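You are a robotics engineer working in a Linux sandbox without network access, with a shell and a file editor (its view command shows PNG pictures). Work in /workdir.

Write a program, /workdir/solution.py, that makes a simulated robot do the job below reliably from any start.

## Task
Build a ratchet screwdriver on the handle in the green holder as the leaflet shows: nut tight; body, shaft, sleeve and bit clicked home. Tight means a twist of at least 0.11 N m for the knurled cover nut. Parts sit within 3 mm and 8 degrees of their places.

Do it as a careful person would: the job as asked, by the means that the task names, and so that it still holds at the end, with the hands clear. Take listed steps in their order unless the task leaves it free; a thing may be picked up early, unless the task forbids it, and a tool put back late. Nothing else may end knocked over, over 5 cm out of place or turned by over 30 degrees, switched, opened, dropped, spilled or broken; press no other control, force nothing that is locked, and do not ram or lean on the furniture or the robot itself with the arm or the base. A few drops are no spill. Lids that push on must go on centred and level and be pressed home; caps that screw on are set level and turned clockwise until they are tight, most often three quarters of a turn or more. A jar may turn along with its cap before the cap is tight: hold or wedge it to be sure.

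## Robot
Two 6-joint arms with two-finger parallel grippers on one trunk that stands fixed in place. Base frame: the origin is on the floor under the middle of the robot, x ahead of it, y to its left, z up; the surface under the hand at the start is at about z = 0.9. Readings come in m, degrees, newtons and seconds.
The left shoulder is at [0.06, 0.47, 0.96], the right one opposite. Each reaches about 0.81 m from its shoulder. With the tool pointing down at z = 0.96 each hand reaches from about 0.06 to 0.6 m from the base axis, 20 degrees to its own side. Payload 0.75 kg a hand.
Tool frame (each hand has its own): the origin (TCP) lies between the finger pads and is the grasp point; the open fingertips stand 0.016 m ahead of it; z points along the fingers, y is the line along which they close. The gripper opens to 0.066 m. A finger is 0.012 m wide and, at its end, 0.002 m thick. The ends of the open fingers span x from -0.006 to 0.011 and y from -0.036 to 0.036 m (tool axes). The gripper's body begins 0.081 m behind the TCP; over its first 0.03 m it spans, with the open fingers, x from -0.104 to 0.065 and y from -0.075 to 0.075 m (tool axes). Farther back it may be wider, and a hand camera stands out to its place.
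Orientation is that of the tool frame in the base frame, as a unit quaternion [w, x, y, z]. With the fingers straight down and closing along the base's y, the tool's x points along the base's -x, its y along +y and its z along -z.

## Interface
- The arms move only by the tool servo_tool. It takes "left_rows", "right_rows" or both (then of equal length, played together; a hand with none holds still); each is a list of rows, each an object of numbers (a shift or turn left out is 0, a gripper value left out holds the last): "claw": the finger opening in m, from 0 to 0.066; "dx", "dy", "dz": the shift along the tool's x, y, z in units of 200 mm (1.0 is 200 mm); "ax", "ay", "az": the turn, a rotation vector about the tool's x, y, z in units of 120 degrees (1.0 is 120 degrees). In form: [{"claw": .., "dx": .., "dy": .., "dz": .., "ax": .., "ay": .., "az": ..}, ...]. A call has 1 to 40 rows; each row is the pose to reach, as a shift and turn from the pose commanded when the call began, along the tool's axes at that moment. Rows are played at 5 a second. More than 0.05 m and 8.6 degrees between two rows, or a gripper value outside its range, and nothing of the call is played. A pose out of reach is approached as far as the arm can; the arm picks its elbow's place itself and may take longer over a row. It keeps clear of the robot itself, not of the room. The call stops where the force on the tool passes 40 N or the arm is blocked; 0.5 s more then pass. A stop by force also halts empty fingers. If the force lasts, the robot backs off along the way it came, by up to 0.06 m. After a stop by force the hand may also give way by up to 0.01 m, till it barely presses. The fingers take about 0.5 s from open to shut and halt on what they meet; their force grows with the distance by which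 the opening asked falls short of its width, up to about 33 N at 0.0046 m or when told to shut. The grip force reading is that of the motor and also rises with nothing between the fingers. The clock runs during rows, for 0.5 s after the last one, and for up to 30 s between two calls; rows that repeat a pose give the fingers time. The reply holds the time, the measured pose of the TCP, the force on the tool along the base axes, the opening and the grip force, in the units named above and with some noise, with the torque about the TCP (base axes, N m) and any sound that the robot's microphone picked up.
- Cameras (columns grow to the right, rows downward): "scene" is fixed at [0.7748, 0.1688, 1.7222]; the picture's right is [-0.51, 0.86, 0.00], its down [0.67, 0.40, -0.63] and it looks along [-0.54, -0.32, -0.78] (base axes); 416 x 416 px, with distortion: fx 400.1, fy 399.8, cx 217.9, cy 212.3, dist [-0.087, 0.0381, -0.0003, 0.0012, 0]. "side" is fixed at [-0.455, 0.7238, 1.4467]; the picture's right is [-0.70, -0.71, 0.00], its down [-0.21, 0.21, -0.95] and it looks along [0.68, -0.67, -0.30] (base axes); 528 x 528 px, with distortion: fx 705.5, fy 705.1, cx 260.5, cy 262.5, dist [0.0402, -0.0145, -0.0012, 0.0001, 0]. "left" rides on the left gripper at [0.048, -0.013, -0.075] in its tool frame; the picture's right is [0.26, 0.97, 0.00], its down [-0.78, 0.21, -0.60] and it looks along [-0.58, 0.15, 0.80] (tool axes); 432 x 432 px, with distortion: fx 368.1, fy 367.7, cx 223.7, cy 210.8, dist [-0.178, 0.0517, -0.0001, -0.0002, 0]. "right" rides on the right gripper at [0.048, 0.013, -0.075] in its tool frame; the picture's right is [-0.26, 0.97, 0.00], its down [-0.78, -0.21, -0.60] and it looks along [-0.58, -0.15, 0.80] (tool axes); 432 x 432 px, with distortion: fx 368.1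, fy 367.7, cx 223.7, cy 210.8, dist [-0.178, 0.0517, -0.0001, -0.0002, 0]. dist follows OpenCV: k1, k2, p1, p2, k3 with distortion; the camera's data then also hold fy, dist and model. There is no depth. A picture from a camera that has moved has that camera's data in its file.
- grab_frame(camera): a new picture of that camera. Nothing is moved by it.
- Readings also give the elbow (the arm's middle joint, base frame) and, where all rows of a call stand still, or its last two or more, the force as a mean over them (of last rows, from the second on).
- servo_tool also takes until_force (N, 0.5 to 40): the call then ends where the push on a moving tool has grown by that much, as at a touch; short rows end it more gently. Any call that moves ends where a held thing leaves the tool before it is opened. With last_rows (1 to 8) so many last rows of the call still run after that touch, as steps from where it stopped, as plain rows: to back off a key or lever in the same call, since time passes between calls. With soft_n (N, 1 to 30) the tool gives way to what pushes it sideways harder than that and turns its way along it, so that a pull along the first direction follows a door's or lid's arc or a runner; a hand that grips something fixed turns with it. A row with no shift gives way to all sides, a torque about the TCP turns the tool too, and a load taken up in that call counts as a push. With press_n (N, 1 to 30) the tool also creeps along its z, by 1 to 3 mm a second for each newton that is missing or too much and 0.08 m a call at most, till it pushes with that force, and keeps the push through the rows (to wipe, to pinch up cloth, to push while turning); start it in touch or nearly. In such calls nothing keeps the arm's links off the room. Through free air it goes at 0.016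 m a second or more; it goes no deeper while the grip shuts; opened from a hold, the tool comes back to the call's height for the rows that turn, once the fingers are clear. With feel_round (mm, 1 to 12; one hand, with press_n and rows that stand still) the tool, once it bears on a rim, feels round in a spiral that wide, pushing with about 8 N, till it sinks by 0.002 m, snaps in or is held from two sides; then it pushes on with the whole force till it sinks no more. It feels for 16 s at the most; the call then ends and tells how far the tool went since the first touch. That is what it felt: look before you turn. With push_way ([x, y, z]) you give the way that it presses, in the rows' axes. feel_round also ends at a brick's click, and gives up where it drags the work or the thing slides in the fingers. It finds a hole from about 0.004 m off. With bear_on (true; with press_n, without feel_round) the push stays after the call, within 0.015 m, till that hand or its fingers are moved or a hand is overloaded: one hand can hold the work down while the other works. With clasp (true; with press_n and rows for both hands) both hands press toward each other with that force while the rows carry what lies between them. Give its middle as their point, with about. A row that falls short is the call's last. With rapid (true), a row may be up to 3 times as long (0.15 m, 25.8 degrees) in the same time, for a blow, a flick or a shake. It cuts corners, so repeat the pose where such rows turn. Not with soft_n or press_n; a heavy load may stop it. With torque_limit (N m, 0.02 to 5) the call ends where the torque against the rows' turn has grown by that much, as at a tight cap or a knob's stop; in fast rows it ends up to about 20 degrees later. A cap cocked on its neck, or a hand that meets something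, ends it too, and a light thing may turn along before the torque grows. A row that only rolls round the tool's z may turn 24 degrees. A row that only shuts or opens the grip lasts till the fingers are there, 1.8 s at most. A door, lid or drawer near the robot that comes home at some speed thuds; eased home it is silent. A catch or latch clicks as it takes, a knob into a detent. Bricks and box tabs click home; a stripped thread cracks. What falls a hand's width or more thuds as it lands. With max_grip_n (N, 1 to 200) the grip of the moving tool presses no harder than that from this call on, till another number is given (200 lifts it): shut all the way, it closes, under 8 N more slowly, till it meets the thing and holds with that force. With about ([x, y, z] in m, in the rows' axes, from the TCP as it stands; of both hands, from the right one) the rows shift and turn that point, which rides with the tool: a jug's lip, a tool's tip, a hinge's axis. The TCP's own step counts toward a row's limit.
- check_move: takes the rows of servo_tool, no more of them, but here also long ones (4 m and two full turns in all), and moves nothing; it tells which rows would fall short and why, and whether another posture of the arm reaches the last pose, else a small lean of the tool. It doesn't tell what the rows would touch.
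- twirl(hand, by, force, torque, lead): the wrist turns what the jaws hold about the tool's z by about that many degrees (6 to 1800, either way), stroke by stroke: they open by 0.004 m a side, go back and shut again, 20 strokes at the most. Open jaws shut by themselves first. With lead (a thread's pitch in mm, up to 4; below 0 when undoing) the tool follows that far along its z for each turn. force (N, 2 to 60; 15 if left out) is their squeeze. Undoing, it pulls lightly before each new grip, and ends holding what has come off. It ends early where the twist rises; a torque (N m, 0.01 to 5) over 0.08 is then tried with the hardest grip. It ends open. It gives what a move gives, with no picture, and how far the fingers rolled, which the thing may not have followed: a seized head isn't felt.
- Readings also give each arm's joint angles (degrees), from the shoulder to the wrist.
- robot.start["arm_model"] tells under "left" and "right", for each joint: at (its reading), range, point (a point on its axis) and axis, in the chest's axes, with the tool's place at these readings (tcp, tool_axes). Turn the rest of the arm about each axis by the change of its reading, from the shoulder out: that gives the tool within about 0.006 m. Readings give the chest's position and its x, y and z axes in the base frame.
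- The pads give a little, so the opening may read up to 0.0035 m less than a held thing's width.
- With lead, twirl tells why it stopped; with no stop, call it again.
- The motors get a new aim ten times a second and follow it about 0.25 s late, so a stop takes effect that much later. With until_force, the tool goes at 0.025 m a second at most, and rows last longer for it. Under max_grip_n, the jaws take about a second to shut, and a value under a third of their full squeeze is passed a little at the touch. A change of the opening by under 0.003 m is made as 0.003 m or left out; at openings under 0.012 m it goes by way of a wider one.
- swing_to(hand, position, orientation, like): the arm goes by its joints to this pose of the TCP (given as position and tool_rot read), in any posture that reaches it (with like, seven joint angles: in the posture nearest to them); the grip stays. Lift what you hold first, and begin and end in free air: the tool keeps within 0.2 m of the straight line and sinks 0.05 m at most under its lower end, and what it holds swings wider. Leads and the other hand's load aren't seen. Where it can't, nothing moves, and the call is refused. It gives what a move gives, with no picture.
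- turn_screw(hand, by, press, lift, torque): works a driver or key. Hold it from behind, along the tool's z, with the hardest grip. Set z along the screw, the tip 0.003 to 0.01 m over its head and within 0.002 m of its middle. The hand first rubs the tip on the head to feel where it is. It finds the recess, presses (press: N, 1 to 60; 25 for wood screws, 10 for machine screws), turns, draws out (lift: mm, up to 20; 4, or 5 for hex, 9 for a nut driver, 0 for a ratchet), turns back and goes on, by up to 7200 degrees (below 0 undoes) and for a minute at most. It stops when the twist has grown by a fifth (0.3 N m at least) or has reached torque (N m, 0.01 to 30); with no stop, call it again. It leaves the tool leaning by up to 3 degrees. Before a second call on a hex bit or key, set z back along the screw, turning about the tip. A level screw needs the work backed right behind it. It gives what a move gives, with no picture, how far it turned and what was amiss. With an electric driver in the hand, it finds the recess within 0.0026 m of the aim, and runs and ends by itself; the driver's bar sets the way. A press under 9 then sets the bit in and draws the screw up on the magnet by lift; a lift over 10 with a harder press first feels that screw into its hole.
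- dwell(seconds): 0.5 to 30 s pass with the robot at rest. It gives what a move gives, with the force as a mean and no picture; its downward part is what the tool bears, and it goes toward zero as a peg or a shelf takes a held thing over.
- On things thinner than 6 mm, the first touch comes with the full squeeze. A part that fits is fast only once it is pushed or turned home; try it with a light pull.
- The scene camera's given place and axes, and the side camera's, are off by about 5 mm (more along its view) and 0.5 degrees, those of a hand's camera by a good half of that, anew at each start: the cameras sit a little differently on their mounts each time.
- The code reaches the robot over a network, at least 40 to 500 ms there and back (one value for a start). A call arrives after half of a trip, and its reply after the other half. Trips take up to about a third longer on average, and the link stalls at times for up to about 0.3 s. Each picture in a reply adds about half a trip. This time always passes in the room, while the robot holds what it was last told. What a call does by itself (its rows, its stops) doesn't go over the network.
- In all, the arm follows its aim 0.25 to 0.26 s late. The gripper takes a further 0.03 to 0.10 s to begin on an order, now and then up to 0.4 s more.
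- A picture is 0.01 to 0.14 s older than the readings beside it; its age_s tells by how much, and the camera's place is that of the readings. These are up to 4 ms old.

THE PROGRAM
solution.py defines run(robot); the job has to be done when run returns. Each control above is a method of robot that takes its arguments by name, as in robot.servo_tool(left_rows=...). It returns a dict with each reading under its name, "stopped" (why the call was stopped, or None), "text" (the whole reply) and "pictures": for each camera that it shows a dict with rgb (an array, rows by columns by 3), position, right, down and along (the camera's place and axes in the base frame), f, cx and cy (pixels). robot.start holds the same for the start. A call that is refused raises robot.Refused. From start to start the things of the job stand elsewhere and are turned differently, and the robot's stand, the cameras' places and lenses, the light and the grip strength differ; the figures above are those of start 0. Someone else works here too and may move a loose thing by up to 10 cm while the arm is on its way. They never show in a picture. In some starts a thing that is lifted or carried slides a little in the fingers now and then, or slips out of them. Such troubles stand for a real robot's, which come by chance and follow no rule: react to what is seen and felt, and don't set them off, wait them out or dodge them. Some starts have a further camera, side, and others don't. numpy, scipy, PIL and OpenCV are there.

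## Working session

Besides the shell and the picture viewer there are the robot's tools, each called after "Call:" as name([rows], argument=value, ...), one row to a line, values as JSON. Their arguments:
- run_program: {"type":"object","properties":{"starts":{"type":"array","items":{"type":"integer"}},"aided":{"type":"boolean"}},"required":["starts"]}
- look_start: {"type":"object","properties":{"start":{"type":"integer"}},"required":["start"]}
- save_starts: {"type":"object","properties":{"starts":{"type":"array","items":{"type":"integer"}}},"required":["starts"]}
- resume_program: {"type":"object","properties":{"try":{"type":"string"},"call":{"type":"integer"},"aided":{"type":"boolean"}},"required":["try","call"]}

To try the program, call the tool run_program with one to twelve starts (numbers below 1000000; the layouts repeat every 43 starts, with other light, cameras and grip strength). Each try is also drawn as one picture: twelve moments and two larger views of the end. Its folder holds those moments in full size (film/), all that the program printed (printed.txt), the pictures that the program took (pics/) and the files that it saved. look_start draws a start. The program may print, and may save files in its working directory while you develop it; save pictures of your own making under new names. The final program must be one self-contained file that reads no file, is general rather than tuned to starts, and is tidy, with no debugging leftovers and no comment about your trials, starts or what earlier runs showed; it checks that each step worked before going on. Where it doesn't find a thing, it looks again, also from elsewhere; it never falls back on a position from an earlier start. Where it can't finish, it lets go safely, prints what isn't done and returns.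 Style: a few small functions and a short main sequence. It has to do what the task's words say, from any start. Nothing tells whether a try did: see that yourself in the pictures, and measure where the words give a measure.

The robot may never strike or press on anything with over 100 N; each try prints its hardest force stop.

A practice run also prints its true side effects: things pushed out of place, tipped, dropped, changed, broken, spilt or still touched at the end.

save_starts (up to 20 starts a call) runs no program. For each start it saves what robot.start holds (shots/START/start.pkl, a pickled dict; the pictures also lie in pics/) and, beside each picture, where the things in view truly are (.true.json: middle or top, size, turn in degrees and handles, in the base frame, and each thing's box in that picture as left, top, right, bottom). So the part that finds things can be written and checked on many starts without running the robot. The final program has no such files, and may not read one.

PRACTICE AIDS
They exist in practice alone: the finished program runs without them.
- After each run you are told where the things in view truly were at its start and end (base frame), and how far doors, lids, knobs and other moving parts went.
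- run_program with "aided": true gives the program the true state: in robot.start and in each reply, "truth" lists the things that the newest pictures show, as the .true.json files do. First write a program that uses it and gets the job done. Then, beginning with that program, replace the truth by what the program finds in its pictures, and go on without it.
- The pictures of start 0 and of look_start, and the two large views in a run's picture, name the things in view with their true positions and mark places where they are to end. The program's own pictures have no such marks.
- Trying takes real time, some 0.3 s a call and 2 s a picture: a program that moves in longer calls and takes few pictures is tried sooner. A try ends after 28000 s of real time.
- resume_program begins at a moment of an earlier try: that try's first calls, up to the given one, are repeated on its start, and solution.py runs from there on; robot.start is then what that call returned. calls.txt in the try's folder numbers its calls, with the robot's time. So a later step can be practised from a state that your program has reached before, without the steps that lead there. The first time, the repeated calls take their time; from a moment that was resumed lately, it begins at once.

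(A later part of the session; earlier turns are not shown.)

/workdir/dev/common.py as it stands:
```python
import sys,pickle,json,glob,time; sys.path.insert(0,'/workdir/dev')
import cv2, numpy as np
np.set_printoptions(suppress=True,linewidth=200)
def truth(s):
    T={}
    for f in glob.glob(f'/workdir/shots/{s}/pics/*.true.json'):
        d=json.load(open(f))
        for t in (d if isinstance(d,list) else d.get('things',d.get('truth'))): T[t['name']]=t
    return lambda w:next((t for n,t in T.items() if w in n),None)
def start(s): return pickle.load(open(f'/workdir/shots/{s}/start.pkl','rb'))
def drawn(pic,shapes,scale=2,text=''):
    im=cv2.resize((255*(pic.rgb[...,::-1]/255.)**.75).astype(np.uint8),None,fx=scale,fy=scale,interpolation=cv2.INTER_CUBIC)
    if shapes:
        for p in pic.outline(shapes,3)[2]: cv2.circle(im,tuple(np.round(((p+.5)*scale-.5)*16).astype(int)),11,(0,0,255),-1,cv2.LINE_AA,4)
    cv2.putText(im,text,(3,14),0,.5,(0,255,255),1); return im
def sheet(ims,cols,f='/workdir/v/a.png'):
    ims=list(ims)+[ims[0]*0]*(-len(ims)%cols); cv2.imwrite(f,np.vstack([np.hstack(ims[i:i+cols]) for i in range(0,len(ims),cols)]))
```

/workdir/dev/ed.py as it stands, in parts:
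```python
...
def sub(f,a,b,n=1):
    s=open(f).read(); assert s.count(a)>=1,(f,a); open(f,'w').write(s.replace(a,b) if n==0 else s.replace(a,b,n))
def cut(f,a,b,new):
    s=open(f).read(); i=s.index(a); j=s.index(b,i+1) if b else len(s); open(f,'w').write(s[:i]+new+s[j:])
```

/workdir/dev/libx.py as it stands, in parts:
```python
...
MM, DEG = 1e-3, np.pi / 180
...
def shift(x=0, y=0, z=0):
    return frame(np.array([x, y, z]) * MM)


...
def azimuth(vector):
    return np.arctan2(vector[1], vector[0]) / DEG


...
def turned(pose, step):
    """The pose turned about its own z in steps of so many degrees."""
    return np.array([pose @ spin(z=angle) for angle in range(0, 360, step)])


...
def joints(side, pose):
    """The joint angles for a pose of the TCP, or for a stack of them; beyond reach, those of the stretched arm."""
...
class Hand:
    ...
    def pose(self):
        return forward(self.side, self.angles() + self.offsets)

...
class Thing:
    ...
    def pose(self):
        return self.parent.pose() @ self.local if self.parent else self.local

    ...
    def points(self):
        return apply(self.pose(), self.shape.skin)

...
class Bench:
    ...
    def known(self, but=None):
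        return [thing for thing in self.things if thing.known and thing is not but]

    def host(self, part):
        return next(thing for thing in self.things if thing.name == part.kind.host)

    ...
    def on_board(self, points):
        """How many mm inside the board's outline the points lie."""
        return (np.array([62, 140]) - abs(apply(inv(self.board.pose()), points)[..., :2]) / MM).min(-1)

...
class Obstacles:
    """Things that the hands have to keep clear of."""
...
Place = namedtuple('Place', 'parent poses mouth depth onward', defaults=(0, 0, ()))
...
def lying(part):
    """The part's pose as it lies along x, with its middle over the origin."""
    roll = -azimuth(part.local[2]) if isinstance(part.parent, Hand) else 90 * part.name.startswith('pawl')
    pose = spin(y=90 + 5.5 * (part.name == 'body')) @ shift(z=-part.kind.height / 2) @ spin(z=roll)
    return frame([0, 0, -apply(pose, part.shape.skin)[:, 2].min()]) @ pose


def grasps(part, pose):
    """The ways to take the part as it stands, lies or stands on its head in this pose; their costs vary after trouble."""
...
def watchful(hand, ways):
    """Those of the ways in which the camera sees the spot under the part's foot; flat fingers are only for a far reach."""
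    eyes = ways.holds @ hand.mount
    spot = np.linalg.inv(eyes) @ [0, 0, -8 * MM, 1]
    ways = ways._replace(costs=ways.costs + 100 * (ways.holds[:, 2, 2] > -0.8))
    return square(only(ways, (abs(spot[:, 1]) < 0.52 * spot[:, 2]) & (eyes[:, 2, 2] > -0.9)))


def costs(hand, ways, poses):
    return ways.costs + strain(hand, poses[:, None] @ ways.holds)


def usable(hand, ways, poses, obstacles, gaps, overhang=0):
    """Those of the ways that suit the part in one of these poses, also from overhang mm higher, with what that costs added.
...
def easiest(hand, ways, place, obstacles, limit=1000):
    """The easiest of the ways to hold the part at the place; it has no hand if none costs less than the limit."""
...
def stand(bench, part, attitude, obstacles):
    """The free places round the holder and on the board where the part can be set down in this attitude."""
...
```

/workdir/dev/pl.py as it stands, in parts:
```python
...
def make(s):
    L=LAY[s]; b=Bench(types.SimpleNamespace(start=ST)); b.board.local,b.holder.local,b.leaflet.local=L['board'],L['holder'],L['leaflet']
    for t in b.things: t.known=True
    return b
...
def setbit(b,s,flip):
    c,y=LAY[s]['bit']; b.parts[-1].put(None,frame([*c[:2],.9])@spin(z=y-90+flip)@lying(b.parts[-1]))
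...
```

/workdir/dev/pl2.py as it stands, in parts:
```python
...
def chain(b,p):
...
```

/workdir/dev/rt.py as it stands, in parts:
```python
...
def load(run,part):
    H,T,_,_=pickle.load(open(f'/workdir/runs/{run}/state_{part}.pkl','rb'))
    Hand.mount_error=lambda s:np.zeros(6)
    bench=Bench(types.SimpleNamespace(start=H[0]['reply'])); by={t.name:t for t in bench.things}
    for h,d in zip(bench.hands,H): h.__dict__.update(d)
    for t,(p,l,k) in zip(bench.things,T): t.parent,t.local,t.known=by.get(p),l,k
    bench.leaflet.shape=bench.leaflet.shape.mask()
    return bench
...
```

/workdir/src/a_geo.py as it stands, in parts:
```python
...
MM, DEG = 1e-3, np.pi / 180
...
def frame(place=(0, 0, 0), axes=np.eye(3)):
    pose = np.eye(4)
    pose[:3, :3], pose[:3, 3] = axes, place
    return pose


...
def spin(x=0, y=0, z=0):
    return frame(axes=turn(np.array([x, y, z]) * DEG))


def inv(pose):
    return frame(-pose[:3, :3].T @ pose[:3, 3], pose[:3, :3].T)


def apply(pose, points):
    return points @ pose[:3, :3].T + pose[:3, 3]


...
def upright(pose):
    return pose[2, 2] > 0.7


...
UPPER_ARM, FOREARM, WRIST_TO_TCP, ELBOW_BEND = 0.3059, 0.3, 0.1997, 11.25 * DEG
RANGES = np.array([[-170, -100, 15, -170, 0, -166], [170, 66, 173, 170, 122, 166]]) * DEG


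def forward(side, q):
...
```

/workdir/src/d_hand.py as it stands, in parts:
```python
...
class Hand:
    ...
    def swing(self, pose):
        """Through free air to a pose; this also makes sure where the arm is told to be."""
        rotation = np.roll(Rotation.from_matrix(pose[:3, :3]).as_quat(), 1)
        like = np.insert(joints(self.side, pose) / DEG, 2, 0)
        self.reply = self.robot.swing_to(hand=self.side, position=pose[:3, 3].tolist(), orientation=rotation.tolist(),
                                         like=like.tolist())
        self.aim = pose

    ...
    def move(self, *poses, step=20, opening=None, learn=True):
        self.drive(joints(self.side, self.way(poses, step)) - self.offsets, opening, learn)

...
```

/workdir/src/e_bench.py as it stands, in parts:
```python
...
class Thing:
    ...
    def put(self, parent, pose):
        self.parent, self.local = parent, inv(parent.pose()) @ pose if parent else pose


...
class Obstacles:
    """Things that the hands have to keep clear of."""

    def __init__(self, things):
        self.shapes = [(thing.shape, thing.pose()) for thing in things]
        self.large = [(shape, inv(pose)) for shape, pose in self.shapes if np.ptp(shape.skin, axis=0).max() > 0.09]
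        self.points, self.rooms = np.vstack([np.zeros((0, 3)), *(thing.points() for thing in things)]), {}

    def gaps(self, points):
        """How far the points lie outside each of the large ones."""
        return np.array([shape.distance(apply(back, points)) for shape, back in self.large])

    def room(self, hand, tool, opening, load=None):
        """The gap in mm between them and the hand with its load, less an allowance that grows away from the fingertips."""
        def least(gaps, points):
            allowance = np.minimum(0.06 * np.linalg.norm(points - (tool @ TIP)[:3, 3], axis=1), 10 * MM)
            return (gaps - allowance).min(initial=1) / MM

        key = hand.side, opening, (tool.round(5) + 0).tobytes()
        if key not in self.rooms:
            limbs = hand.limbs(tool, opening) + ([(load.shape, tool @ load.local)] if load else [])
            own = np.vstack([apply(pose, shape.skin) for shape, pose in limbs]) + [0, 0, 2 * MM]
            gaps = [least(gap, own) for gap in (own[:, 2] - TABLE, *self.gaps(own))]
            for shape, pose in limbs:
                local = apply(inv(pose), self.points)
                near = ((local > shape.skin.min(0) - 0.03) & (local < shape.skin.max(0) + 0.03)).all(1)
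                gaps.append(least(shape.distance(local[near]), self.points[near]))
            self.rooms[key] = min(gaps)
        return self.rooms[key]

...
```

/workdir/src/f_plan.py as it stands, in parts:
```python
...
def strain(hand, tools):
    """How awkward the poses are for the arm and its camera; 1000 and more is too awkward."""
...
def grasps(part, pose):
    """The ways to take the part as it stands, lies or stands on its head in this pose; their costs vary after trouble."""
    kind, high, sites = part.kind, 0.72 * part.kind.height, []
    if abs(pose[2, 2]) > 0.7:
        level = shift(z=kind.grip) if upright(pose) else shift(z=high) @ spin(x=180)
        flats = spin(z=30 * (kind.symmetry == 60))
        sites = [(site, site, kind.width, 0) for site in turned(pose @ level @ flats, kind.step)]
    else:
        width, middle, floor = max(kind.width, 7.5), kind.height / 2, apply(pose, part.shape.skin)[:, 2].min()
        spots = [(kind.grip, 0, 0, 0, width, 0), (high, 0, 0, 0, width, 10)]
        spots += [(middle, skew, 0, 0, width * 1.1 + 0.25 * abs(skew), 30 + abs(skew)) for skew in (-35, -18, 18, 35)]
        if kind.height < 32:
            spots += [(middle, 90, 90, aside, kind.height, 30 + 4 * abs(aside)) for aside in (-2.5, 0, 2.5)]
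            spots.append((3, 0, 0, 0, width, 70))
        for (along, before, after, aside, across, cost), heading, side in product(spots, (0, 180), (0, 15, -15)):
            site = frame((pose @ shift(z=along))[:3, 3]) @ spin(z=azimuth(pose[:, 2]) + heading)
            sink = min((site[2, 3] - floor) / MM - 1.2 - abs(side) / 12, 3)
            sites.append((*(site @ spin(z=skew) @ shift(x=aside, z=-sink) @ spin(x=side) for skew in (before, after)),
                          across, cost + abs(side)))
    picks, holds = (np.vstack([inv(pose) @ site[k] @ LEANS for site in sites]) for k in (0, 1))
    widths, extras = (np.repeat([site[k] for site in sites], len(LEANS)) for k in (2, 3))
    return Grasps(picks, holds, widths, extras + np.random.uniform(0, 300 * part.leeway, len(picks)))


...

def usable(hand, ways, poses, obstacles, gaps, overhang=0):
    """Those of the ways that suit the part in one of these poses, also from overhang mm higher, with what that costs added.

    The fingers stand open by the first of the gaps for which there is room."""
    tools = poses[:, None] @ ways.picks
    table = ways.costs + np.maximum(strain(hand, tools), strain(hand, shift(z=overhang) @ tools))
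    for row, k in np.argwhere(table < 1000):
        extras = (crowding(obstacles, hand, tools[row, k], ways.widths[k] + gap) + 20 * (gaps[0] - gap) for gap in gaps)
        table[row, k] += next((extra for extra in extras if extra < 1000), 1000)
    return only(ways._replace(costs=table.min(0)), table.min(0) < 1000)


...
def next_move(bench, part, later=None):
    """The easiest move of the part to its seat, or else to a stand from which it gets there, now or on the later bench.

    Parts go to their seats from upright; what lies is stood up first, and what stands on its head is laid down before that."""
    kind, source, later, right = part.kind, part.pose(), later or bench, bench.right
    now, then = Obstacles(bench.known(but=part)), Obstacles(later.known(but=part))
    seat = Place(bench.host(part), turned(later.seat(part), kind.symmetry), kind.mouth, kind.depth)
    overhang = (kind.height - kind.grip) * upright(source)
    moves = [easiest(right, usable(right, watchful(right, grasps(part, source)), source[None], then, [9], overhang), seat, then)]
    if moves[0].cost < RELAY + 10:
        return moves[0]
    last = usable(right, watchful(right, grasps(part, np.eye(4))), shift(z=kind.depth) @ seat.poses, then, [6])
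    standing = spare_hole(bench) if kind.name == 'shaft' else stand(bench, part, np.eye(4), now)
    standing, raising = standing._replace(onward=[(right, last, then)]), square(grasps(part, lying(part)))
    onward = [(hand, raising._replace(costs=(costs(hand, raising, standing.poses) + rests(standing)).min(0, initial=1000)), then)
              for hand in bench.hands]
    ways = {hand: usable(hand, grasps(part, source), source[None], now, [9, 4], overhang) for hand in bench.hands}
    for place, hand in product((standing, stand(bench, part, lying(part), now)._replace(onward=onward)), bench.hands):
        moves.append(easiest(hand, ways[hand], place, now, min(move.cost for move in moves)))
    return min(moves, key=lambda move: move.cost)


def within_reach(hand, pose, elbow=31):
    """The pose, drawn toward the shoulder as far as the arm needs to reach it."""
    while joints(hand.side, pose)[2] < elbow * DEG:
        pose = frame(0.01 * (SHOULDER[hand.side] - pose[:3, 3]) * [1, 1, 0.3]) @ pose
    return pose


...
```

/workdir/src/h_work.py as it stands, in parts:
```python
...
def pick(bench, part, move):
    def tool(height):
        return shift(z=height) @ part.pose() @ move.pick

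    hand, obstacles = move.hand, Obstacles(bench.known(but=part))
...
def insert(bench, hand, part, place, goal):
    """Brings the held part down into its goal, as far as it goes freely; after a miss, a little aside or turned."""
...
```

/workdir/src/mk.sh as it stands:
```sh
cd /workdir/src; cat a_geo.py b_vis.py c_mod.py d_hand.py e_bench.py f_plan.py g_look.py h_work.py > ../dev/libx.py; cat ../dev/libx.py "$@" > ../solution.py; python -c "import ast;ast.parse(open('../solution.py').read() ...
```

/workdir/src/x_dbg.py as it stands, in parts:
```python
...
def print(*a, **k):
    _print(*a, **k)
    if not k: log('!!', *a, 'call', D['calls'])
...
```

```bash
cd /workdir; sed -n 520,600p runs/044_start80/log.txt | cut -c1-220
```

```text
 plan none
!! the hands find no way to take the bit to its place call 1213
 recover [None, None] [5.9, 65.5]
MOUNT bit call 1216 clock 2674.1 real 2064
 find bit
   look 276 l d4.0 [3.0 -4.2 3.1 -0.8 -0.8 -0.8] 0.69  bit:0.68 [0.2 2.1 -0.0 0.2 0.2 0.3] T [0.507, 0.104] y-30 t90 z0.9
   look 277 l d0.5 [-0.0 0.0 0.0 -0.0 -0.0 -0.0] 0.73  bit:0.69 [0.0 -0.0 -0.0 0.0 0.0 0.0] T [0.507, 0.104] y-30 t90 z0.9
    among 69 [0.0 -0.0 -0.0 0.1 0.1 0.0] yaw 175
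 found [0.522 0.116 0.903] T [0.507, 0.104] y-30 t90 z0.9
 plan none
!! the hands find no way to take the bit to its place call 1219
 recover [None, None] [5.9, 65.5]
    SEND left from [-40.  37.  51.   5.  77.   5.] now [-39.  18.  94.   5.  24. 109.] [ 39.  18.   0.  94. 175. -24.  71.] n 28
        [ -27.   29.   75.  -44.   55. -101.] [0.519 0.108 0.978]
        [-28.  35.  60. -34.  70. -81.] [0.519 0.109 0.984]
        [-31.  41.  46. -23.  83. -59.] [0.518 0.109 0.989]
        [-34.  43.  38. -12.  89. -34.] [0.517 0.11  0.995]
        [-38.  39.  43.  -1.  84.  -8.] [0.517 0.111 1.   ]
        [-40.  36.  47.   4.  80.   5.] [0.517 0.111 1.013]
        [-40.  38.  40.   4.  85.   6.] [0.517 0.111 1.033]
        [-40.  37.  41.   4.  85.   6.] [0.517 0.111 1.035]
MOUNT bit call 1222 clock 2693.5 real 2077
 find bit
   look 278 l d4.0 [0.6 0.8 0.8 0.1 -0.1 0.1] 0.74  bit:0.68 [-0.4 -0.8 -0.0 -0.0 0.0 -0.1] T [0.507, 0.104] y-30 t90 z0.9
   look 279 l d0.5 [0.0 0.1 -0.2 0.0 -0.0 -0.0] 0.74  bit:0.69 [0.0 0.1 -0.0 -0.0 0.0 -0.0] T [0.507, 0.104] y-30 t90 z0.9
    among 69 [0.0 0.1 -0.0 -0.0 0.0 -0.0] yaw 179
 found [0.522 0.115 0.903] T [0.507, 0.104] y-30 t90 z0.9
 plan none
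!! the hands find no way to take the bit to its place call 1224
 recover [None, None] [5.9, 65.5]
MOUNT bit call 1227 clock 2708.5 real 2089
 find bit
   look 280 l d4.0 [4.8 -4.1 4.0 -0.6 -0.7 -0.7] 0.65  bit:0.63 [0.2 1.9 -0.0 0.1 0.1 -0.6] T [0.507, 0.104] y-30 t90 z0.9
   look 281 l d0.5 [0.0 -0.0 0.0 -0.0 -0.0 -0.0] 0.70  bit:0.65 [-0.0 0.0 -0.0 0.0 0.0 0.0] T [0.507, 0.104] y-30 t90 z0.9
    among 65 [0.0 -0.0 -0.0 0.0 0.0 0.0] yaw 169
 found [0.522 0.117 0.903] T [0.507, 0.104] y-30 t90 z0.9
 plan none
!! the hands find no way to take the bit to its place call 1230
!! Not done: bit call 1230
 recover [None, None] [5.9, 65.5]
    SEND left from [-40.  46.  34.   5.  91.   5.] now [-39.  18.  93.   4.  25. 110.] [ 39.  18.   0.  92. 176. -25.  70.] n 27
        [-26.  34.  66. -44.  65. -96.] [0.52  0.105 0.98 ]
        [-28.  42.  47. -34.  82. -78.] [0.519 0.106 0.987]
        [-31.  52.  23. -23.  99. -57.] [0.518 0.107 0.993]
        [-35.  56.  11. -10. 107. -31.] [0.517 0.107 1.   ]
        [-39.  45.  31.   2.  94.  -2.] [0.515 0.108 1.006]
        [-40.  38.  41.   5.  89.   4.] [0.506 0.116 1.021]
        [-40.  35.  44.   5.  90.   4.] [0.494 0.126 1.034]
        [-40.  35.  44.   5.  89.   4.] [0.497 0.123 1.033]
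    SEND left from [-39.  18.  93.   5.  24. 110.] now [-40.  14.  71.   5.  50. 110.] [ 40.  14.   0.  71. 176. -50.  70.] n 40
        [-39.  15.  90.   4.  28. 110.] [0.508 0.116 1.025]
        [-39.  13.  73.   2.  47. 112.] [0.508 0.117 1.124]
        [-38.  11.  60.   3.  66. 101.] [0.484 0.148 1.196]
        [-36.  -2.  73.   5.  77.  67.] [0.424 0.229 1.19 ]
        [-30. -13.  82.   3.  90.  36.] [0.363 0.306 1.184]
        [-20. -21.  89.  -0. 102.   9.] [0.304 0.383 1.179]
        [ -6. -27.  93.  -2. 113.  -9.] [0.256 0.445 1.176]
        [ -6. -26.  92.  -2. 112.  -8.] [0.26  0.445 1.178]
!! the arm is held back call 1234
 recover [None, None] [5.9, 65.5]
    SEND left from [-40.  15.  61.   5.  59. 110.] now [-28. -16.  86.   5.  97.  18.] [ 28. -16.   0.  86. 175. -97. 162.] n 29
        [-40.  15.  55.   4.  62. 110.] [0.502 0.116 1.198]
        [-39.   5.  67.   7.  69.  86.] [0.459 0.178 1.193]
        [-37.  -3.  75.   6.  78.  63.] [0.417 0.233 1.189]
        [-33. -11.  81.   5.  87.  41.] [0.376 0.287 1.185]
        [-27. -17.  86.   3.  95.  22.] [0.335 0.341 1.181]
        [-18. -22.  90.   0. 104.   5.] [0.295 0.394 1.179]
        [ -6. -27.  93.  -2. 113.  -9.] [0.256 0.445 1.176]
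        [ -6. -26.  92.  -2. 112.  -8.] [0.26  0.445 1.178]
        [ -6. -26.  92.  -2. 112.  -8.] [0.26  0.445 1.178]
!! the arm is held back call 1238
 recover [None, None] [5.9, 65.5]
END calls 1243 real 2110
```

```bash
cd /workdir; grep -n "plan\|^!!\|MOUNT\|found\|release\|picked" runs/044_start76/log.txt | cut -c1-200 | sed -n 1,70p
```

```text
37: found [ 0.393 -0.005  0.903] T [0.381, -0.011] y-86 t90 z0.9
38: plan bit right cost 150 lean 25 -65 w8 to sleeve up [0.422, -0.065, 1.12] [63, 35, 68, -24, 65, 68] [68, 17, 75, -64, 71, -98] 54s
39:MOUNT body call 23 clock 61.9 real 177
40: plan body left cost 70 lean 10 10 w31 to table up [0.358, 0.046, 0.9] [-23, 13, 94, -1, 63, 4] [-56, 28, 72, 5, 71, -28] 27s
44:  picked F[-2.0, 0.8, -4.0] w29.4
48:  release [-1.2 1.1 0.7 0.9 0.9 -0.1] F[0.6, -2.0, 6.5] w29.4
49: plan body right cost 19 lean 25 25 w31 to handle up [0.422, -0.065, 0.995] [60, 33, 66, 0, 56, 0] [46, 20, 69, 6, 67, -14] 0s
51:!! the body is not where it was call 50
53:MOUNT body call 53 clock 145.5 real 264
88: found [0.327 0.132 0.919] T [0.341, 0.111] y-136 t95 z0.891
89: plan body left cost 180 lean 10 10 w31 to table  [0.362, 0.127, 0.919] [-52, 18, 92, 2, 60, -10] [-49, 23, 84, -8, 67, 54] 26s
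93:  picked F[1.0, -1.8, -2.1] w29.4
99:  release [-0.5 1.2 -4.7 1.0 0.7 -0.1] F[-0.9, 0.6, 2.0] w29.4
110: found [0.362 0.132 0.919] T [0.356, 0.103] y168 t95 z0.891
111: plan body right cost 135 lean 50 -46 w31 to table up [0.355, -0.213, 0.9] [57, 34, 79, 43, 25, -55] [25, 32, 80, 31, 103, 42] 26s
115:  picked F[1.4, 1.5, -2.1] w29.3
119:  release [-0.3 -3.2 -2.9 -0.9 1.1 1.6] F[-4.1, -1.5, 3.5] w29.4
123: plan body right cost 20 lean 25 25 w31 to handle up [0.423, -0.064, 0.995] [38, -4, 121, 12, 40, -26] [49, 20, 69, -2, 66, 5] 2s
127:  picked F[0.5, -0.4, -1.1] w29.4
134:  release [0.7 0.2 2.6 0.6 -0.3 -0.1] F[1.5, 1.1, -1.1] w29.4
143:MOUNT bush call 209 clock 564.7 real 885
144: plan bush left cost 82 lean 10 10 w14 to table up [0.359, 0.047, 0.9] [-25, 3, 109, 0, 58, 1] [-55, 29, 76, 1, 65, -5] 19s
148:  picked F[-0.4, 1.3, -1.4] w13.3
152:  release [0.4 0.2 -0.1 1.0 0.9 0.1] F[-3.4, 4.1, 1.6] w13.3
153: plan bush right cost 30 lean 25 25 w14 to body up [0.423, -0.065, 1.019] [61, 35, 68, -3, 52, 7] [49, 20, 70, -2, 65, 5] 0s
157:  picked F[-1.2, -1.3, -2.8] w13.1
164:  release [0.6 0.2 16.0 0.3 -0.6 0.0] F[3.8, 4.7, 3.3] w13.1
167:MOUNT pawl 1 call 275 clock 703.9 real 987
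168: plan pawl 1 left cost 94 lean 10 10 w5 to table up [0.339, 0.027, 0.9] [-34, 8, 102, 7, 62, -40] [-55, 33, 66, -9, 77, 67] 12s
172:  picked F[1.9, -2.9, -0.7] w3.8
176:  release [1.9 -0.4 -1.3 1.0 0.1 0.4] F[-0.2, 0.0, 2.7] w3.8
177: plan pawl 1 right cost 36 lean 25 25 w5 to body up [0.423, -0.074, 1.019] [61, 29, 77, 0, 50, 1] [55, 26, 57, -21, 82, 56] 0s
181:  picked F[3.2, 5.2, 0.5] w3.8
188:  release [0.1 -0.5 3.9 -0.5 0.1 0.2] F[0.8, 2.3, -0.2] w3.8
191:MOUNT pawl 2 call 345 clock 850.8 real 1077
192: plan pawl 2 left cost 111 lean 10 10 w5 to table up [0.339, 0.027, 0.9] [-39, 13, 94, 7, 65, -45] [-55, 33, 66, -9, 77, 67] 5s
196:  picked F[1.6, -2.5, 0.1] w3.8
200:  release [0.1 0.7 1.1 0.8 0.2 0.2] F[1.7, -1.8, 6.0] w3.8
201: plan pawl 2 right cost 52 lean 30 30 w5 to body up [0.423, -0.054, 1.019] [61, 26, 83, -1, 41, 1] [58, 28, 56, -26, 81, 60] 0s
205:  picked F[1.0, 2.9, -1.6] w3.8
212:  release [-0.1 0.4 4.9 0.4 0.4 -0.0] F[5.5, 7.5, 3.2] w3.8
215:MOUNT gear call 403 clock 978.2 real 1154
216: plan gear left cost 75 lean 10 10 w11 to table up [0.36, 0.046, 0.9] [-29, 18, 86, -2, 66, 14] [-55, 28, 74, 2, 68, -11] 18s
220:  picked F[1.1, 0.4, -2.9] w9.8
224:  release [0.8 0.8 -0.9 1.1 0.4 0.0] F[-1.3, 1.8, 3.3] w9.8
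225: plan gear right cost 22 lean 25 25 w11 to body up [0.423, -0.065, 1.022] [60, 34, 66, 0, 54, 0] [46, 21, 65, 6, 70, -13] 0s
229:  picked F[1.9, 3.6, 0.2] w9.9
236:  release [0.0 -0.7 4.1 -0.8 0.4 -0.3] F[0.5, 0.7, -0.5] w9.9
239:MOUNT collar call 461 clock 1104.9 real 1243
240: plan collar left cost 83 lean 10 10 w38 to table up [0.339, 0.066, 0.9] [-36, 32, 66, -6, 74, 36] [-58, 35, 65, 6, 88, -143] 13s
244:  picked F[3.5, -3.5, 1.0] w38.1
248:  release [-1.1 -0.9 -0.4 0.8 0.7 -0.1] F[-2.3, 2.5, 0.6] w38.1
249: plan collar right cost 20 lean 25 25 w38 to body up [0.423, -0.065, 1.019] [64, 36, 66, -5, 53, 11] [44, 22, 67, 13, 69, -32] 1s
253:  picked F[3.4, 7.5, 1.5] w38.1
260:  release [-0.4 0.2 0.2 0.6 0.0 -0.4] F[3.4, 3.2, 2.1] w38.1
263:MOUNT nut call 535 clock 1266.0 real 1370
264: plan nut left cost 79 lean 20 20 w39 to table up [0.339, 0.026, 0.9] [-43, 32, 68, 0, 61, -1] [-57, 23, 86, -4, 50, 10] 11s
268:  picked F[-2.9, 2.7, -2.5] w37.8
272:  release [-0.6 2.1 -1.3 2.0 0.6 -0.7] F[-0.7, 2.2, 0.1] w37.8
273: plan nut right cost 19 lean 25 25 w39 to body up [0.422, -0.064, 1.033] [62, 29, 78, -4, 48, 9] [49, 20, 67, -3, 68, 6] 1s
277:  picked F[2.0, 5.3, 0.0] w38.1
284:  release [0.4 0.3 4.3 0.2 0.6 -0.2] F[0.9, 1.1, -0.8] w38.1
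311:MOUNT shaft call 711 clock 1658.1 real 1632
312: plan shaft left cost 127 lean 10 10 w11 to board up [0.423, 0.08, 0.917] [-34, 24, 77, -1, 69, 8] [-47, 30, 66, 1, 74, -7] 5s
316:  picked F[1.9, -2.5, -0.2] w6.6
327:  release [0.4 -0.3 2.1 0.3 0.3 0.2] F[4.3, -5.1, 5.4] w6.6
328: plan shaft left cost 133 lean 15 15 w11 to board up [0.423, 0.08, 0.917] [-48, 26, 73, 2, 66, -7] [-48, 26, 73, 2, 66, -7] 3s
332:  picked F[-2.0, 2.5, -3.5] w6.6
343:  release [0.9 -0.1 2.2 0.0 -0.1 0.1] F[4.7, -5.2, 3.4] w6.6
344: plan shaft left cost 132 lean 15 15 w11 to board up [0.423, 0.08, 0.917] [-48, 26, 73, 2, 66, -7] [-48, 26, 73, 2, 66, -7] 2s
```

```bash
cd /workdir; grep -n "plan\|^!!\|MOUNT\|found\|release\|picked\|route\|     <" runs/044_start44/log.txt | cut -c1-200 | sed -n 1,40p
```

```text
26: found [ 0.381 -0.153  0.903] T [0.395, -0.152] y97 t90 z0.9
27: plan bit right cost 218 lean 30 30 w8 to table  [0.407, 0.04, 0.928] [53, 12, 107, -31, 42, 65] [55, 37, 61, 3, 51, -6] 60s
28: plan bit right cost 218 lean 30 30 w8 to table  [0.407, 0.04, 0.928] [53, 12, 107, -31, 42, 65] [55, 37, 61, 3, 51, -6] 47s
32:  picked F[1.7, 1.3, -0.8] w5.8
33:   route bit 3 [ 0.  0. 86.] [ 0.  0. 50.] 4s
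36:  release [1.3 3.2 0.4 0.8 -0.6 0.1] F[1.7, 1.9, 6.0] w5.8
40:MOUNT body call 65 clock 185.2 real 319
41: plan body left cost 58 lean 15 15 w31 to table up [0.335, -0.009, 0.9] [-41, 16, 90, -1, 59, 3] [-60, 31, 68, 0, 66, 0] 28s
45:  picked F[0.4, 0.2, -0.8] w29.6
46:   route body 3 [ 0.  0. 50.] [ 0.  0. 59.] 3s
47:     < 77 stopped in row 10 (left hand): the held thing left the tool; the commanded pose is now the measured one
57:!! stopped in row 10 (left hand): the held thing left the tool; the commanded pose is now the measured one call 77
59:MOUNT body call 81 clock 222.8 real 374
84: found [0.326 0.076 0.944] T [0.33, 0.077] y-70 t180 z0.9
85: plan none
86:!! the hands find no way to take the body to its place call 94
88:MOUNT body call 97 clock 327.6 real 630
93: found [0.326 0.076 0.944] T [0.33, 0.077] y-70 t180 z0.9
94: plan none
95:!! the hands find no way to take the body to its place call 99
97:MOUNT body call 102 clock 343.2 real 668
102: found [0.326 0.077 0.944] T [0.33, 0.077] y-70 t180 z0.9
103: plan none
104:!! the hands find no way to take the body to its place call 104
106:MOUNT body call 107 clock 359.0 real 711
111: found [0.326 0.077 0.944] T [0.33, 0.077] y-70 t180 z0.9
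112: plan none
113:!! the hands find no way to take the body to its place call 109
115:MOUNT body call 112 clock 374.5 real 743
120: found [0.326 0.076 0.944] T [0.33, 0.077] y-70 t180 z0.9
121: plan none
122:!! the hands find no way to take the body to its place call 114
124:MOUNT body call 117 clock 389.7 real 776
129: found [0.326 0.077 0.944] T [0.33, 0.077] y-70 t180 z0.9
130: plan none
131:!! the hands find no way to take the body to its place call 119
133:MOUNT body call 122 clock 405.5 real 817
138: found [0.326 0.077 0.944] T [0.33, 0.077] y-70 t180 z0.9
139: plan none
140:!! the hands find no way to take the body to its place call 124
```

```bash
cd /workdir; cat > dev/t76.py <<'E'
from rt import *
b=load('044_start76','shaft1'); part=[p for p in b.parts if p.name=='shaft'][0]
print(part.pose()[:3,3], part.parent.name, b.holder.pose()[:3,3], azimuth(b.holder.pose()[:,0]), b.board.pose()[:3,3], azimuth(b.board.pose()[:,0]))
kind, source, right = part.kind, part.pose(), b.right
now=Obstacles(b.known(but=part))
seat = Place(b.host(part), turned(b.seat(part), kind.symmetry), kind.mouth, kind.depth)
W=watchful(right, grasps(part, source))
for oh in (0,20,46):
    U=usable(right, W, source[None], now, [9], oh)
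    m=easiest(right,U,seat,now); print(oh,len(W.costs),len(U.costs),m.cost, m.hand and (joints('right',source@m.pick)/DEG).round(), m.hand and (joints('right',shift(z=46)@source@m.pick)/DEG).round(), m.hand and (joints('right',m.target@m.hold)/DEG).round())
E
cd dev; python t76.py
```

```text
[0.42333534 0.08027041 0.91864773] board [ 0.42427691 -0.06314407  0.90025687] -0.6531143673445895 [0.44536722 0.19705909 0.92495574] 3.9377236029469147
0 216 2 76.52954171120707 [ 55.  47.  41.   5.  63. -10.] [55. 50. 25.  4. 75. -9.] [ 46.  18.  65.   7.  68. -14.]
20 216 0 1000 None None None
46 216 0 1000 None None None
```

```bash
cd /workdir; cat > dev/t44.py <<'E'
from rt import *
import time
b=load('044_start44','body2'); part=b.parts[0]
print(part.pose().round(2), part.parent, b.holder.pose()[:3,3], azimuth(b.holder.pose()[:,0]), b.board.pose()[:3,3], azimuth(b.board.pose()[:,0]))
print('on board', b.on_board(part.points()).max())
kind, source, right = part.kind, part.pose(), b.right
now=Obstacles(b.known(but=part))
G=grasps(part,source)
for hand in b.hands:
    U=usable(hand,G,source[None],now,[9,4],0); print(hand.side,len(G.costs),len(U.costs),np.sort(U.costs)[:5])
    st=stand(b,part,lying(part),now); print('lying stands',len(st.poses), 'upright', len(stand(b,part,np.eye(4),now).poses))
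    c=costs(hand,U,st.poses); print(' min cost at stands', c.min(initial=9999))
    m=easiest(hand,U,st,now); print(' easiest w/o onward', m.cost)
E
cd dev; python t44.py
```

```text
[[-0.77  0.64 -0.    0.33]
 [ 0.64  0.77 -0.    0.08]
 [-0.   -0.   -1.    0.94]
 [ 0.    0.    0.    1.  ]] None [ 0.42117884 -0.22026929  0.89953162] 0.7749983934839554 [0.42260944 0.04978551 0.92508766] 16.79996276142531
on board -5.1330177892450735
right 552 61 [12.85094456 14.35696821 16.50553873 18.28793924 18.82265759]
lying stands 1047 upright 1352
 min cost at stands 1144.248482795896
 easiest w/o onward 1000
left 552 213 [4.82603291 5.02912637 5.62845068 5.78895259 5.85169097]
lying stands 1047 upright 1352
 min cost at stands 1082.1118762602537
 easiest w/o onward 1000
```

```bash
cd /workdir; cat dev/pl2.py dev/pl.py; grep -n "def distance" -A22 src/b_vis.py | head -50
```

```text
from pl import *
import os
def desc(m,src):
    lean=lambda t:np.arccos(-t[2,2])/DEG*np.sign(-t[2,0])
    return f"{m.hand.side[0].upper()}{m.cost:.0f}/{lean(src@m.pick):.0f}"+(f">{lean(m.target@m.hold):.0f}" if src[2,2]<.7 else '')+('' if m.place.mouth else ('b' if m.target[2,3]>.92 else 't')+('' if upright(m.target) else '_'))+('E' if abs(m.hold[2,1])>.7 else '')+('S' if abs(m.hold-m.pick).max()>1e-6 else '')
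def chain(b,p):
    out=[]
    for k in range(5):
        m=next_move(b,p)
        if not m.hand: out.append('NONE'); break
        out.append(desc(m,p.pose())); p.put(m.place.parent or b.footing(m.target),m.target)
        if p.parent is b.host(p): break
    p.parent,p.local=b.host(p),shift(*p.kind.seat)
    return ','.join(out)
def early(b):
    p=b.parts[-1]; later=b.finished(p); late=next_move(later,p)
    if late.cost<250: return 'late%.0f'%late.cost
    m=next_move(b,p,later)
    if m.cost+RELAY>late.cost: return 'late%.0f/%.0f'%(late.cost,m.cost)
    d='%.0f:'%late.cost+desc(m,p.pose()); p.put(b.footing(m.target),m.target); return d
if __name__=='__main__':
  for s in map(int,sys.argv[2:]):
    if s not in LAY or LAY[s]['board'] is None or LAY[s]['bit'] is None: continue
    b=make(s); t0=time.time(); setbit(b,s,int(os.environ.get("FLIP",0))); e=early(b)
    if sys.argv[1]=='bit':
        for p in b.parts[:-1]: p.parent,p.local=b.host(p),shift(*p.kind.seat)
    line=[chain(b,p) for p in (b.parts[-1:] if sys.argv[1]=='bit' else b.parts)]
    print(s,' '.join(line[:-1]),'|',e,line[-1],'%.0fs'%(time.time()-t0),flush=True)
from common import *; from libx import *
import types
Hand.mount_error=lambda s:np.zeros(6)
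LAY=pickle.load(open('lay.pkl','rb'))
for s in (24,37):
    G=pickle.load(open(f'/workdir/runs/029_start{s}/g.pkl','rb')); T={t['name']:t for g in G for t in g[5]}
    B=T['beige parts board']; LAY[s]['board']=frame([*B['centre'][:2],.925])@spin(z=B['yaw']+90); b=T.get('new cross-head bit'); LAY[s]['bit']=LAY[s]['bit'] or b and (b['centre'],b['yaw'])
LAY[34]["holder"]=frame([.596,-.069,.9])@spin(z=45); LAY[34]["leaflet"]=frame([.804,.011,.9])@spin(z=41)
ST=start(0)
def make(s):
    L=LAY[s]; b=Bench(types.SimpleNamespace(start=ST)); b.board.local,b.holder.local,b.leaflet.local=L['board'],L['holder'],L['leaflet']
    for t in b.things: t.known=True
    return b
def desc(m,src):
    lean=lambda t:np.arccos(-t[2,2])/DEG*np.sign(-t[2,0])
    return f"{m.hand.side[0].upper()}{m.cost:.0f}/{lean(src@m.grasp):.0f}"+(f">{lean(m.target@m.grasp):.0f}" if src[2,2]<.7 else '')+('' if m.place.mouth else 'b' if m.place.parent else 't')+('E' if m.width==25 else '')
def chain(b,p):
    out=[]
    for k in range(4):
        try: m=next_move(b,p)
        except Mishap: out.append('NONE'); break
        out.append(desc(m,p.pose())); p.put(m.place.parent,m.target)
        if p.parent is b.host(p): break
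    p.parent,p.local=b.host(p),shift(*p.kind.seat)
    return ','.join(out)
def early(b):
    p=b.parts[-1]
    try:
        m=next_move(b.finished(p),p)
        if m.cost<120: return 'late'
    except Mishap: pass
    try: m=next_move(b,p,b.finished(p))
    except Mishap: return 'NONE'
    d=desc(m,p.pose())
    if not m.place.mouth: p.put(m.place.parent,m.target)
    return d
def setbit(b,s,flip):
    c,y=LAY[s]['bit']; b.parts[-1].put(None,frame([*c[:2],.9])@spin(z=y-90+flip)@lying(b.parts[-1]))
if __name__=='__main__':
  for s in map(int,sys.argv[1:]):
    if LAY[s]['board'] is None or LAY[s]['bit'] is None: continue
    b=make(s); t0=time.time(); setbit(b,s,180); e=[early(b)]; setbit(b,s,0); e+=[early(b)]; line=[chain(b,p) for p in b.parts]+e
    print(s,' '.join(line[:10]),'|',*line[10:],'%.0fs'%(time.time()-t0),flush=True)
93:    def distance(self, points):
94-        """Roughly how far outside the shape each point lies."""
95-        return np.min([(points @ planes[:, :3].T + planes[:, 3]).max(1) for planes in self.blocks], axis=0)
96-
97-
98-class Picture:
99-    def __init__(self, data):
100-        self.rgb, self.size = data['rgb'], len(data['rgb'])
101-        self.lens = np.array([[data['f'], 0, data['cx']], [0, data['fy'], data['cy']], [0, 0, 1]])
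102-        self.distortion = np.asarray(data['dist'], float)
103-        axes = np.array([data['right'], data['down'], data['along']]).T
104-        self.pose = frame(data['position'], Rotation.from_matrix(axes).as_matrix())
105-        self.smooth = cv2.GaussianBlur(self.rgb.astype(np.float32) + 25, (0, 0), 0.7)
106-        self.free, self.maps = np.ones((self.size, self.size), bool), {}
107-
108-    def pixels(self, points):
109-        x, y = (points[..., k] / np.maximum(points[..., 2], 1e-3) for k in (0, 1))
110-        k1, k2, p1, p2, _ = self.distortion
111-        r2 = np.minimum(x * x + y * y, 2)
112-        gain = 1 + r2 * (k1 + r2 * k2)
113-        gain += 2 * (p1 * y + p2 * x)
114-        return np.stack([x * gain + p2 * r2, y * gain + p1 * r2], -1) * self.lens.diagonal()[:2] + self.lens[:2, 2]
115-
```

```bash
cd /workdir; cp -r src bak/src_044; cd src; PYTHONPATH=../dev python - <<'E'
from ed import *
sub('d_hand.py',"""        like = np.insert(joints(self.side, pose) / DEG, 2, 0)
""","""        like = np.insert(joints(self.side, pose) / DEG * np.where(self.side == 'left', MIRROR, 1), 2, 0)
""")
sub('a_geo.py',"""RANGES = np.array([[-170, -100, 15, -170, 0, -166], [170, 66, 173, 170, 122, 166]]) * DEG
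""","""RANGES = np.array([[-170, -100, 15, -170, 0, -166], [170, 66, 173, 170, 122, 166]]) * DEG
MIRROR = -1, 1, 1, -1, 1, -1  # the signs of the left arm's own readings
""")
cut('f_plan.py',"def usable(","    for row, k in np.argwhere",'''def usable(hand, ways, poses, obstacles, gaps):
    """Those of the ways that suit the part in one of these poses, with what that costs added.

    The fingers stand open by the first of the gaps for which there is room."""
    tools = poses[:, None] @ ways.picks
    table = ways.costs + strain(hand, tools)
''')
sub('f_plan.py',"""    overhang = (kind.height - kind.grip) * upright(source)
""","")
sub('f_plan.py',"source[None], then, [9], overhang), seat","source[None], then, [9, 6]), seat")
sub('f_plan.py',"now, [9, 4], overhang)","now, [9, 4])")
sub('f_plan.py',"now, then = Obstacles(bench.known(but=part)), Obstacles(later.known(but=part))","now, then = Obstacles(bench.known(but=part), 10 * part.leeway), Obstacles(later.known(but=part))")
sub('e_bench.py','''    """Things that the hands have to keep clear of."""

    def __init__(self, things):
        self.shapes = [(thing.shape, thing.pose()) for thing in things]
''','''    """Things that the hands have to keep clear of, but for so many mm of leeway."""

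    def __init__(self, things, leeway=0):
        self.shapes, self.leeway = [(thing.shape, thing.pose()) for thing in things], leeway
''')
sub('e_bench.py',"self.rooms[key] = min(gaps)","self.rooms[key] = min(gaps) + self.leeway")
sub('f_plan.py',"""    if abs(pose[2, 2]) > 0.7:
        level = shift(z=kind.grip) if upright(pose) else shift(z=high) @ spin(x=180)
        flats = spin(z=30 * (kind.symmetry == 60))
        sites = [(site, site, kind.width, 0) for site in turned(pose @ level @ flats, kind.step)]
""","""    if abs(pose[2, 2]) > 0.7:
        for along in [kind.grip] if upright(pose) else (high, 0.3 * kind.height):
            level = shift(z=along) @ spin(x=180 * (not upright(pose))) @ spin(z=30 * (kind.symmetry == 60))
            above = apply(inv(level), part.shape.skin)
            width = kind.width if upright(pose) else np.ptp(above[above[:, 2] > -2 * MM, 1]) / MM
            sites += [(site, site, width, 0) for site in turned(pose @ level, kind.step)]
""")
sub('h_work.py',"""        return shift(z=height) @ part.pose() @ move.pick
""","""        return within_reach(hand, shift(z=height) @ part.pose() @ move.pick)
""")
E
sh mk.sh x_dbg.py; cd ../dev; sed -i 's/,\[9,4\],0)/,[9,4])/' t44.py; python t44.py; cat > t44b.py <<'E'
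from pl2 import *
for s in map(int,sys.argv[1:]):
  out=[]
  for name in ('body','gear','nut','sleeve'):
    b=make(s); setbit(b,s,0); t0=time.time()
    for p in b.parts:
        if p.name==name: break
        p.parent,p.local=b.host(p),shift(*p.kind.seat)
    spot=apply(b.holder.pose(),np.array([[-.075,.13,0]]))[0]
    p.put(None,frame(spot)@spin(x=180)@shift(z=-p.kind.height))
    print(s,name,sorted(set(grasps(p,p.pose()).widths.round(1))),chain(b,p),'%.0fs'%(time.time()-t0),flush=True)
E
python t44b.py 1 4
```

```text
[[-0.77  0.64 -0.    0.33]
 [ 0.64  0.77 -0.    0.08]
 [-0.   -0.   -1.    0.94]
 [ 0.    0.    0.    1.  ]] None [ 0.42117884 -0.22026929  0.89953162] 0.7749983934839554 [0.42260944 0.04978551 0.92508766] 16.79996276142531
on board -5.1330177892450735
right 1104 165 [12.42799774 12.85094456 12.99651231 14.28163659 14.55688227]
lying stands 1047 upright 1352
 min cost at stands 41.07251144828758
 easiest w/o onward 48.11497926553564
left 1104 600 [0.71220891 1.36970706 1.74420933 1.82820786 2.15842343]
lying stands 1047 upright 1352
 min cost at stands 60.35982193666838
 easiest w/o onward 82.24992276907508
1 body [np.float64(14.7), np.float64(34.6)] R211/50>-44t_,R110/50>-46t,R2/10 24s
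1 gear [np.float64(13.8)] R211/-45>45b_,L102/-45>45t,R5/10 31s
1 nut [np.float64(38.8)] L193/45>-52b_,L104/-50>40t,R2/10 26s
1 sleeve [np.float64(14.9)] R215/-45>45b_,L108/-45>45t,R10/20 27s
4 body [np.float64(14.7), np.float64(34.6)] R204/-45>47t_,R109/50>-46t,R2/10 22s
4 gear [np.float64(13.8)] R212/-45>45b_,L104/-45>45t,R4/10 31s
4 nut [np.float64(38.8)] R195/45>-52b_,L106/-50>40t,R2/10 27s
4 sleeve [np.float64(14.9)] R206/-45>45b_,L102/-45>45t,R2/10 33s
```

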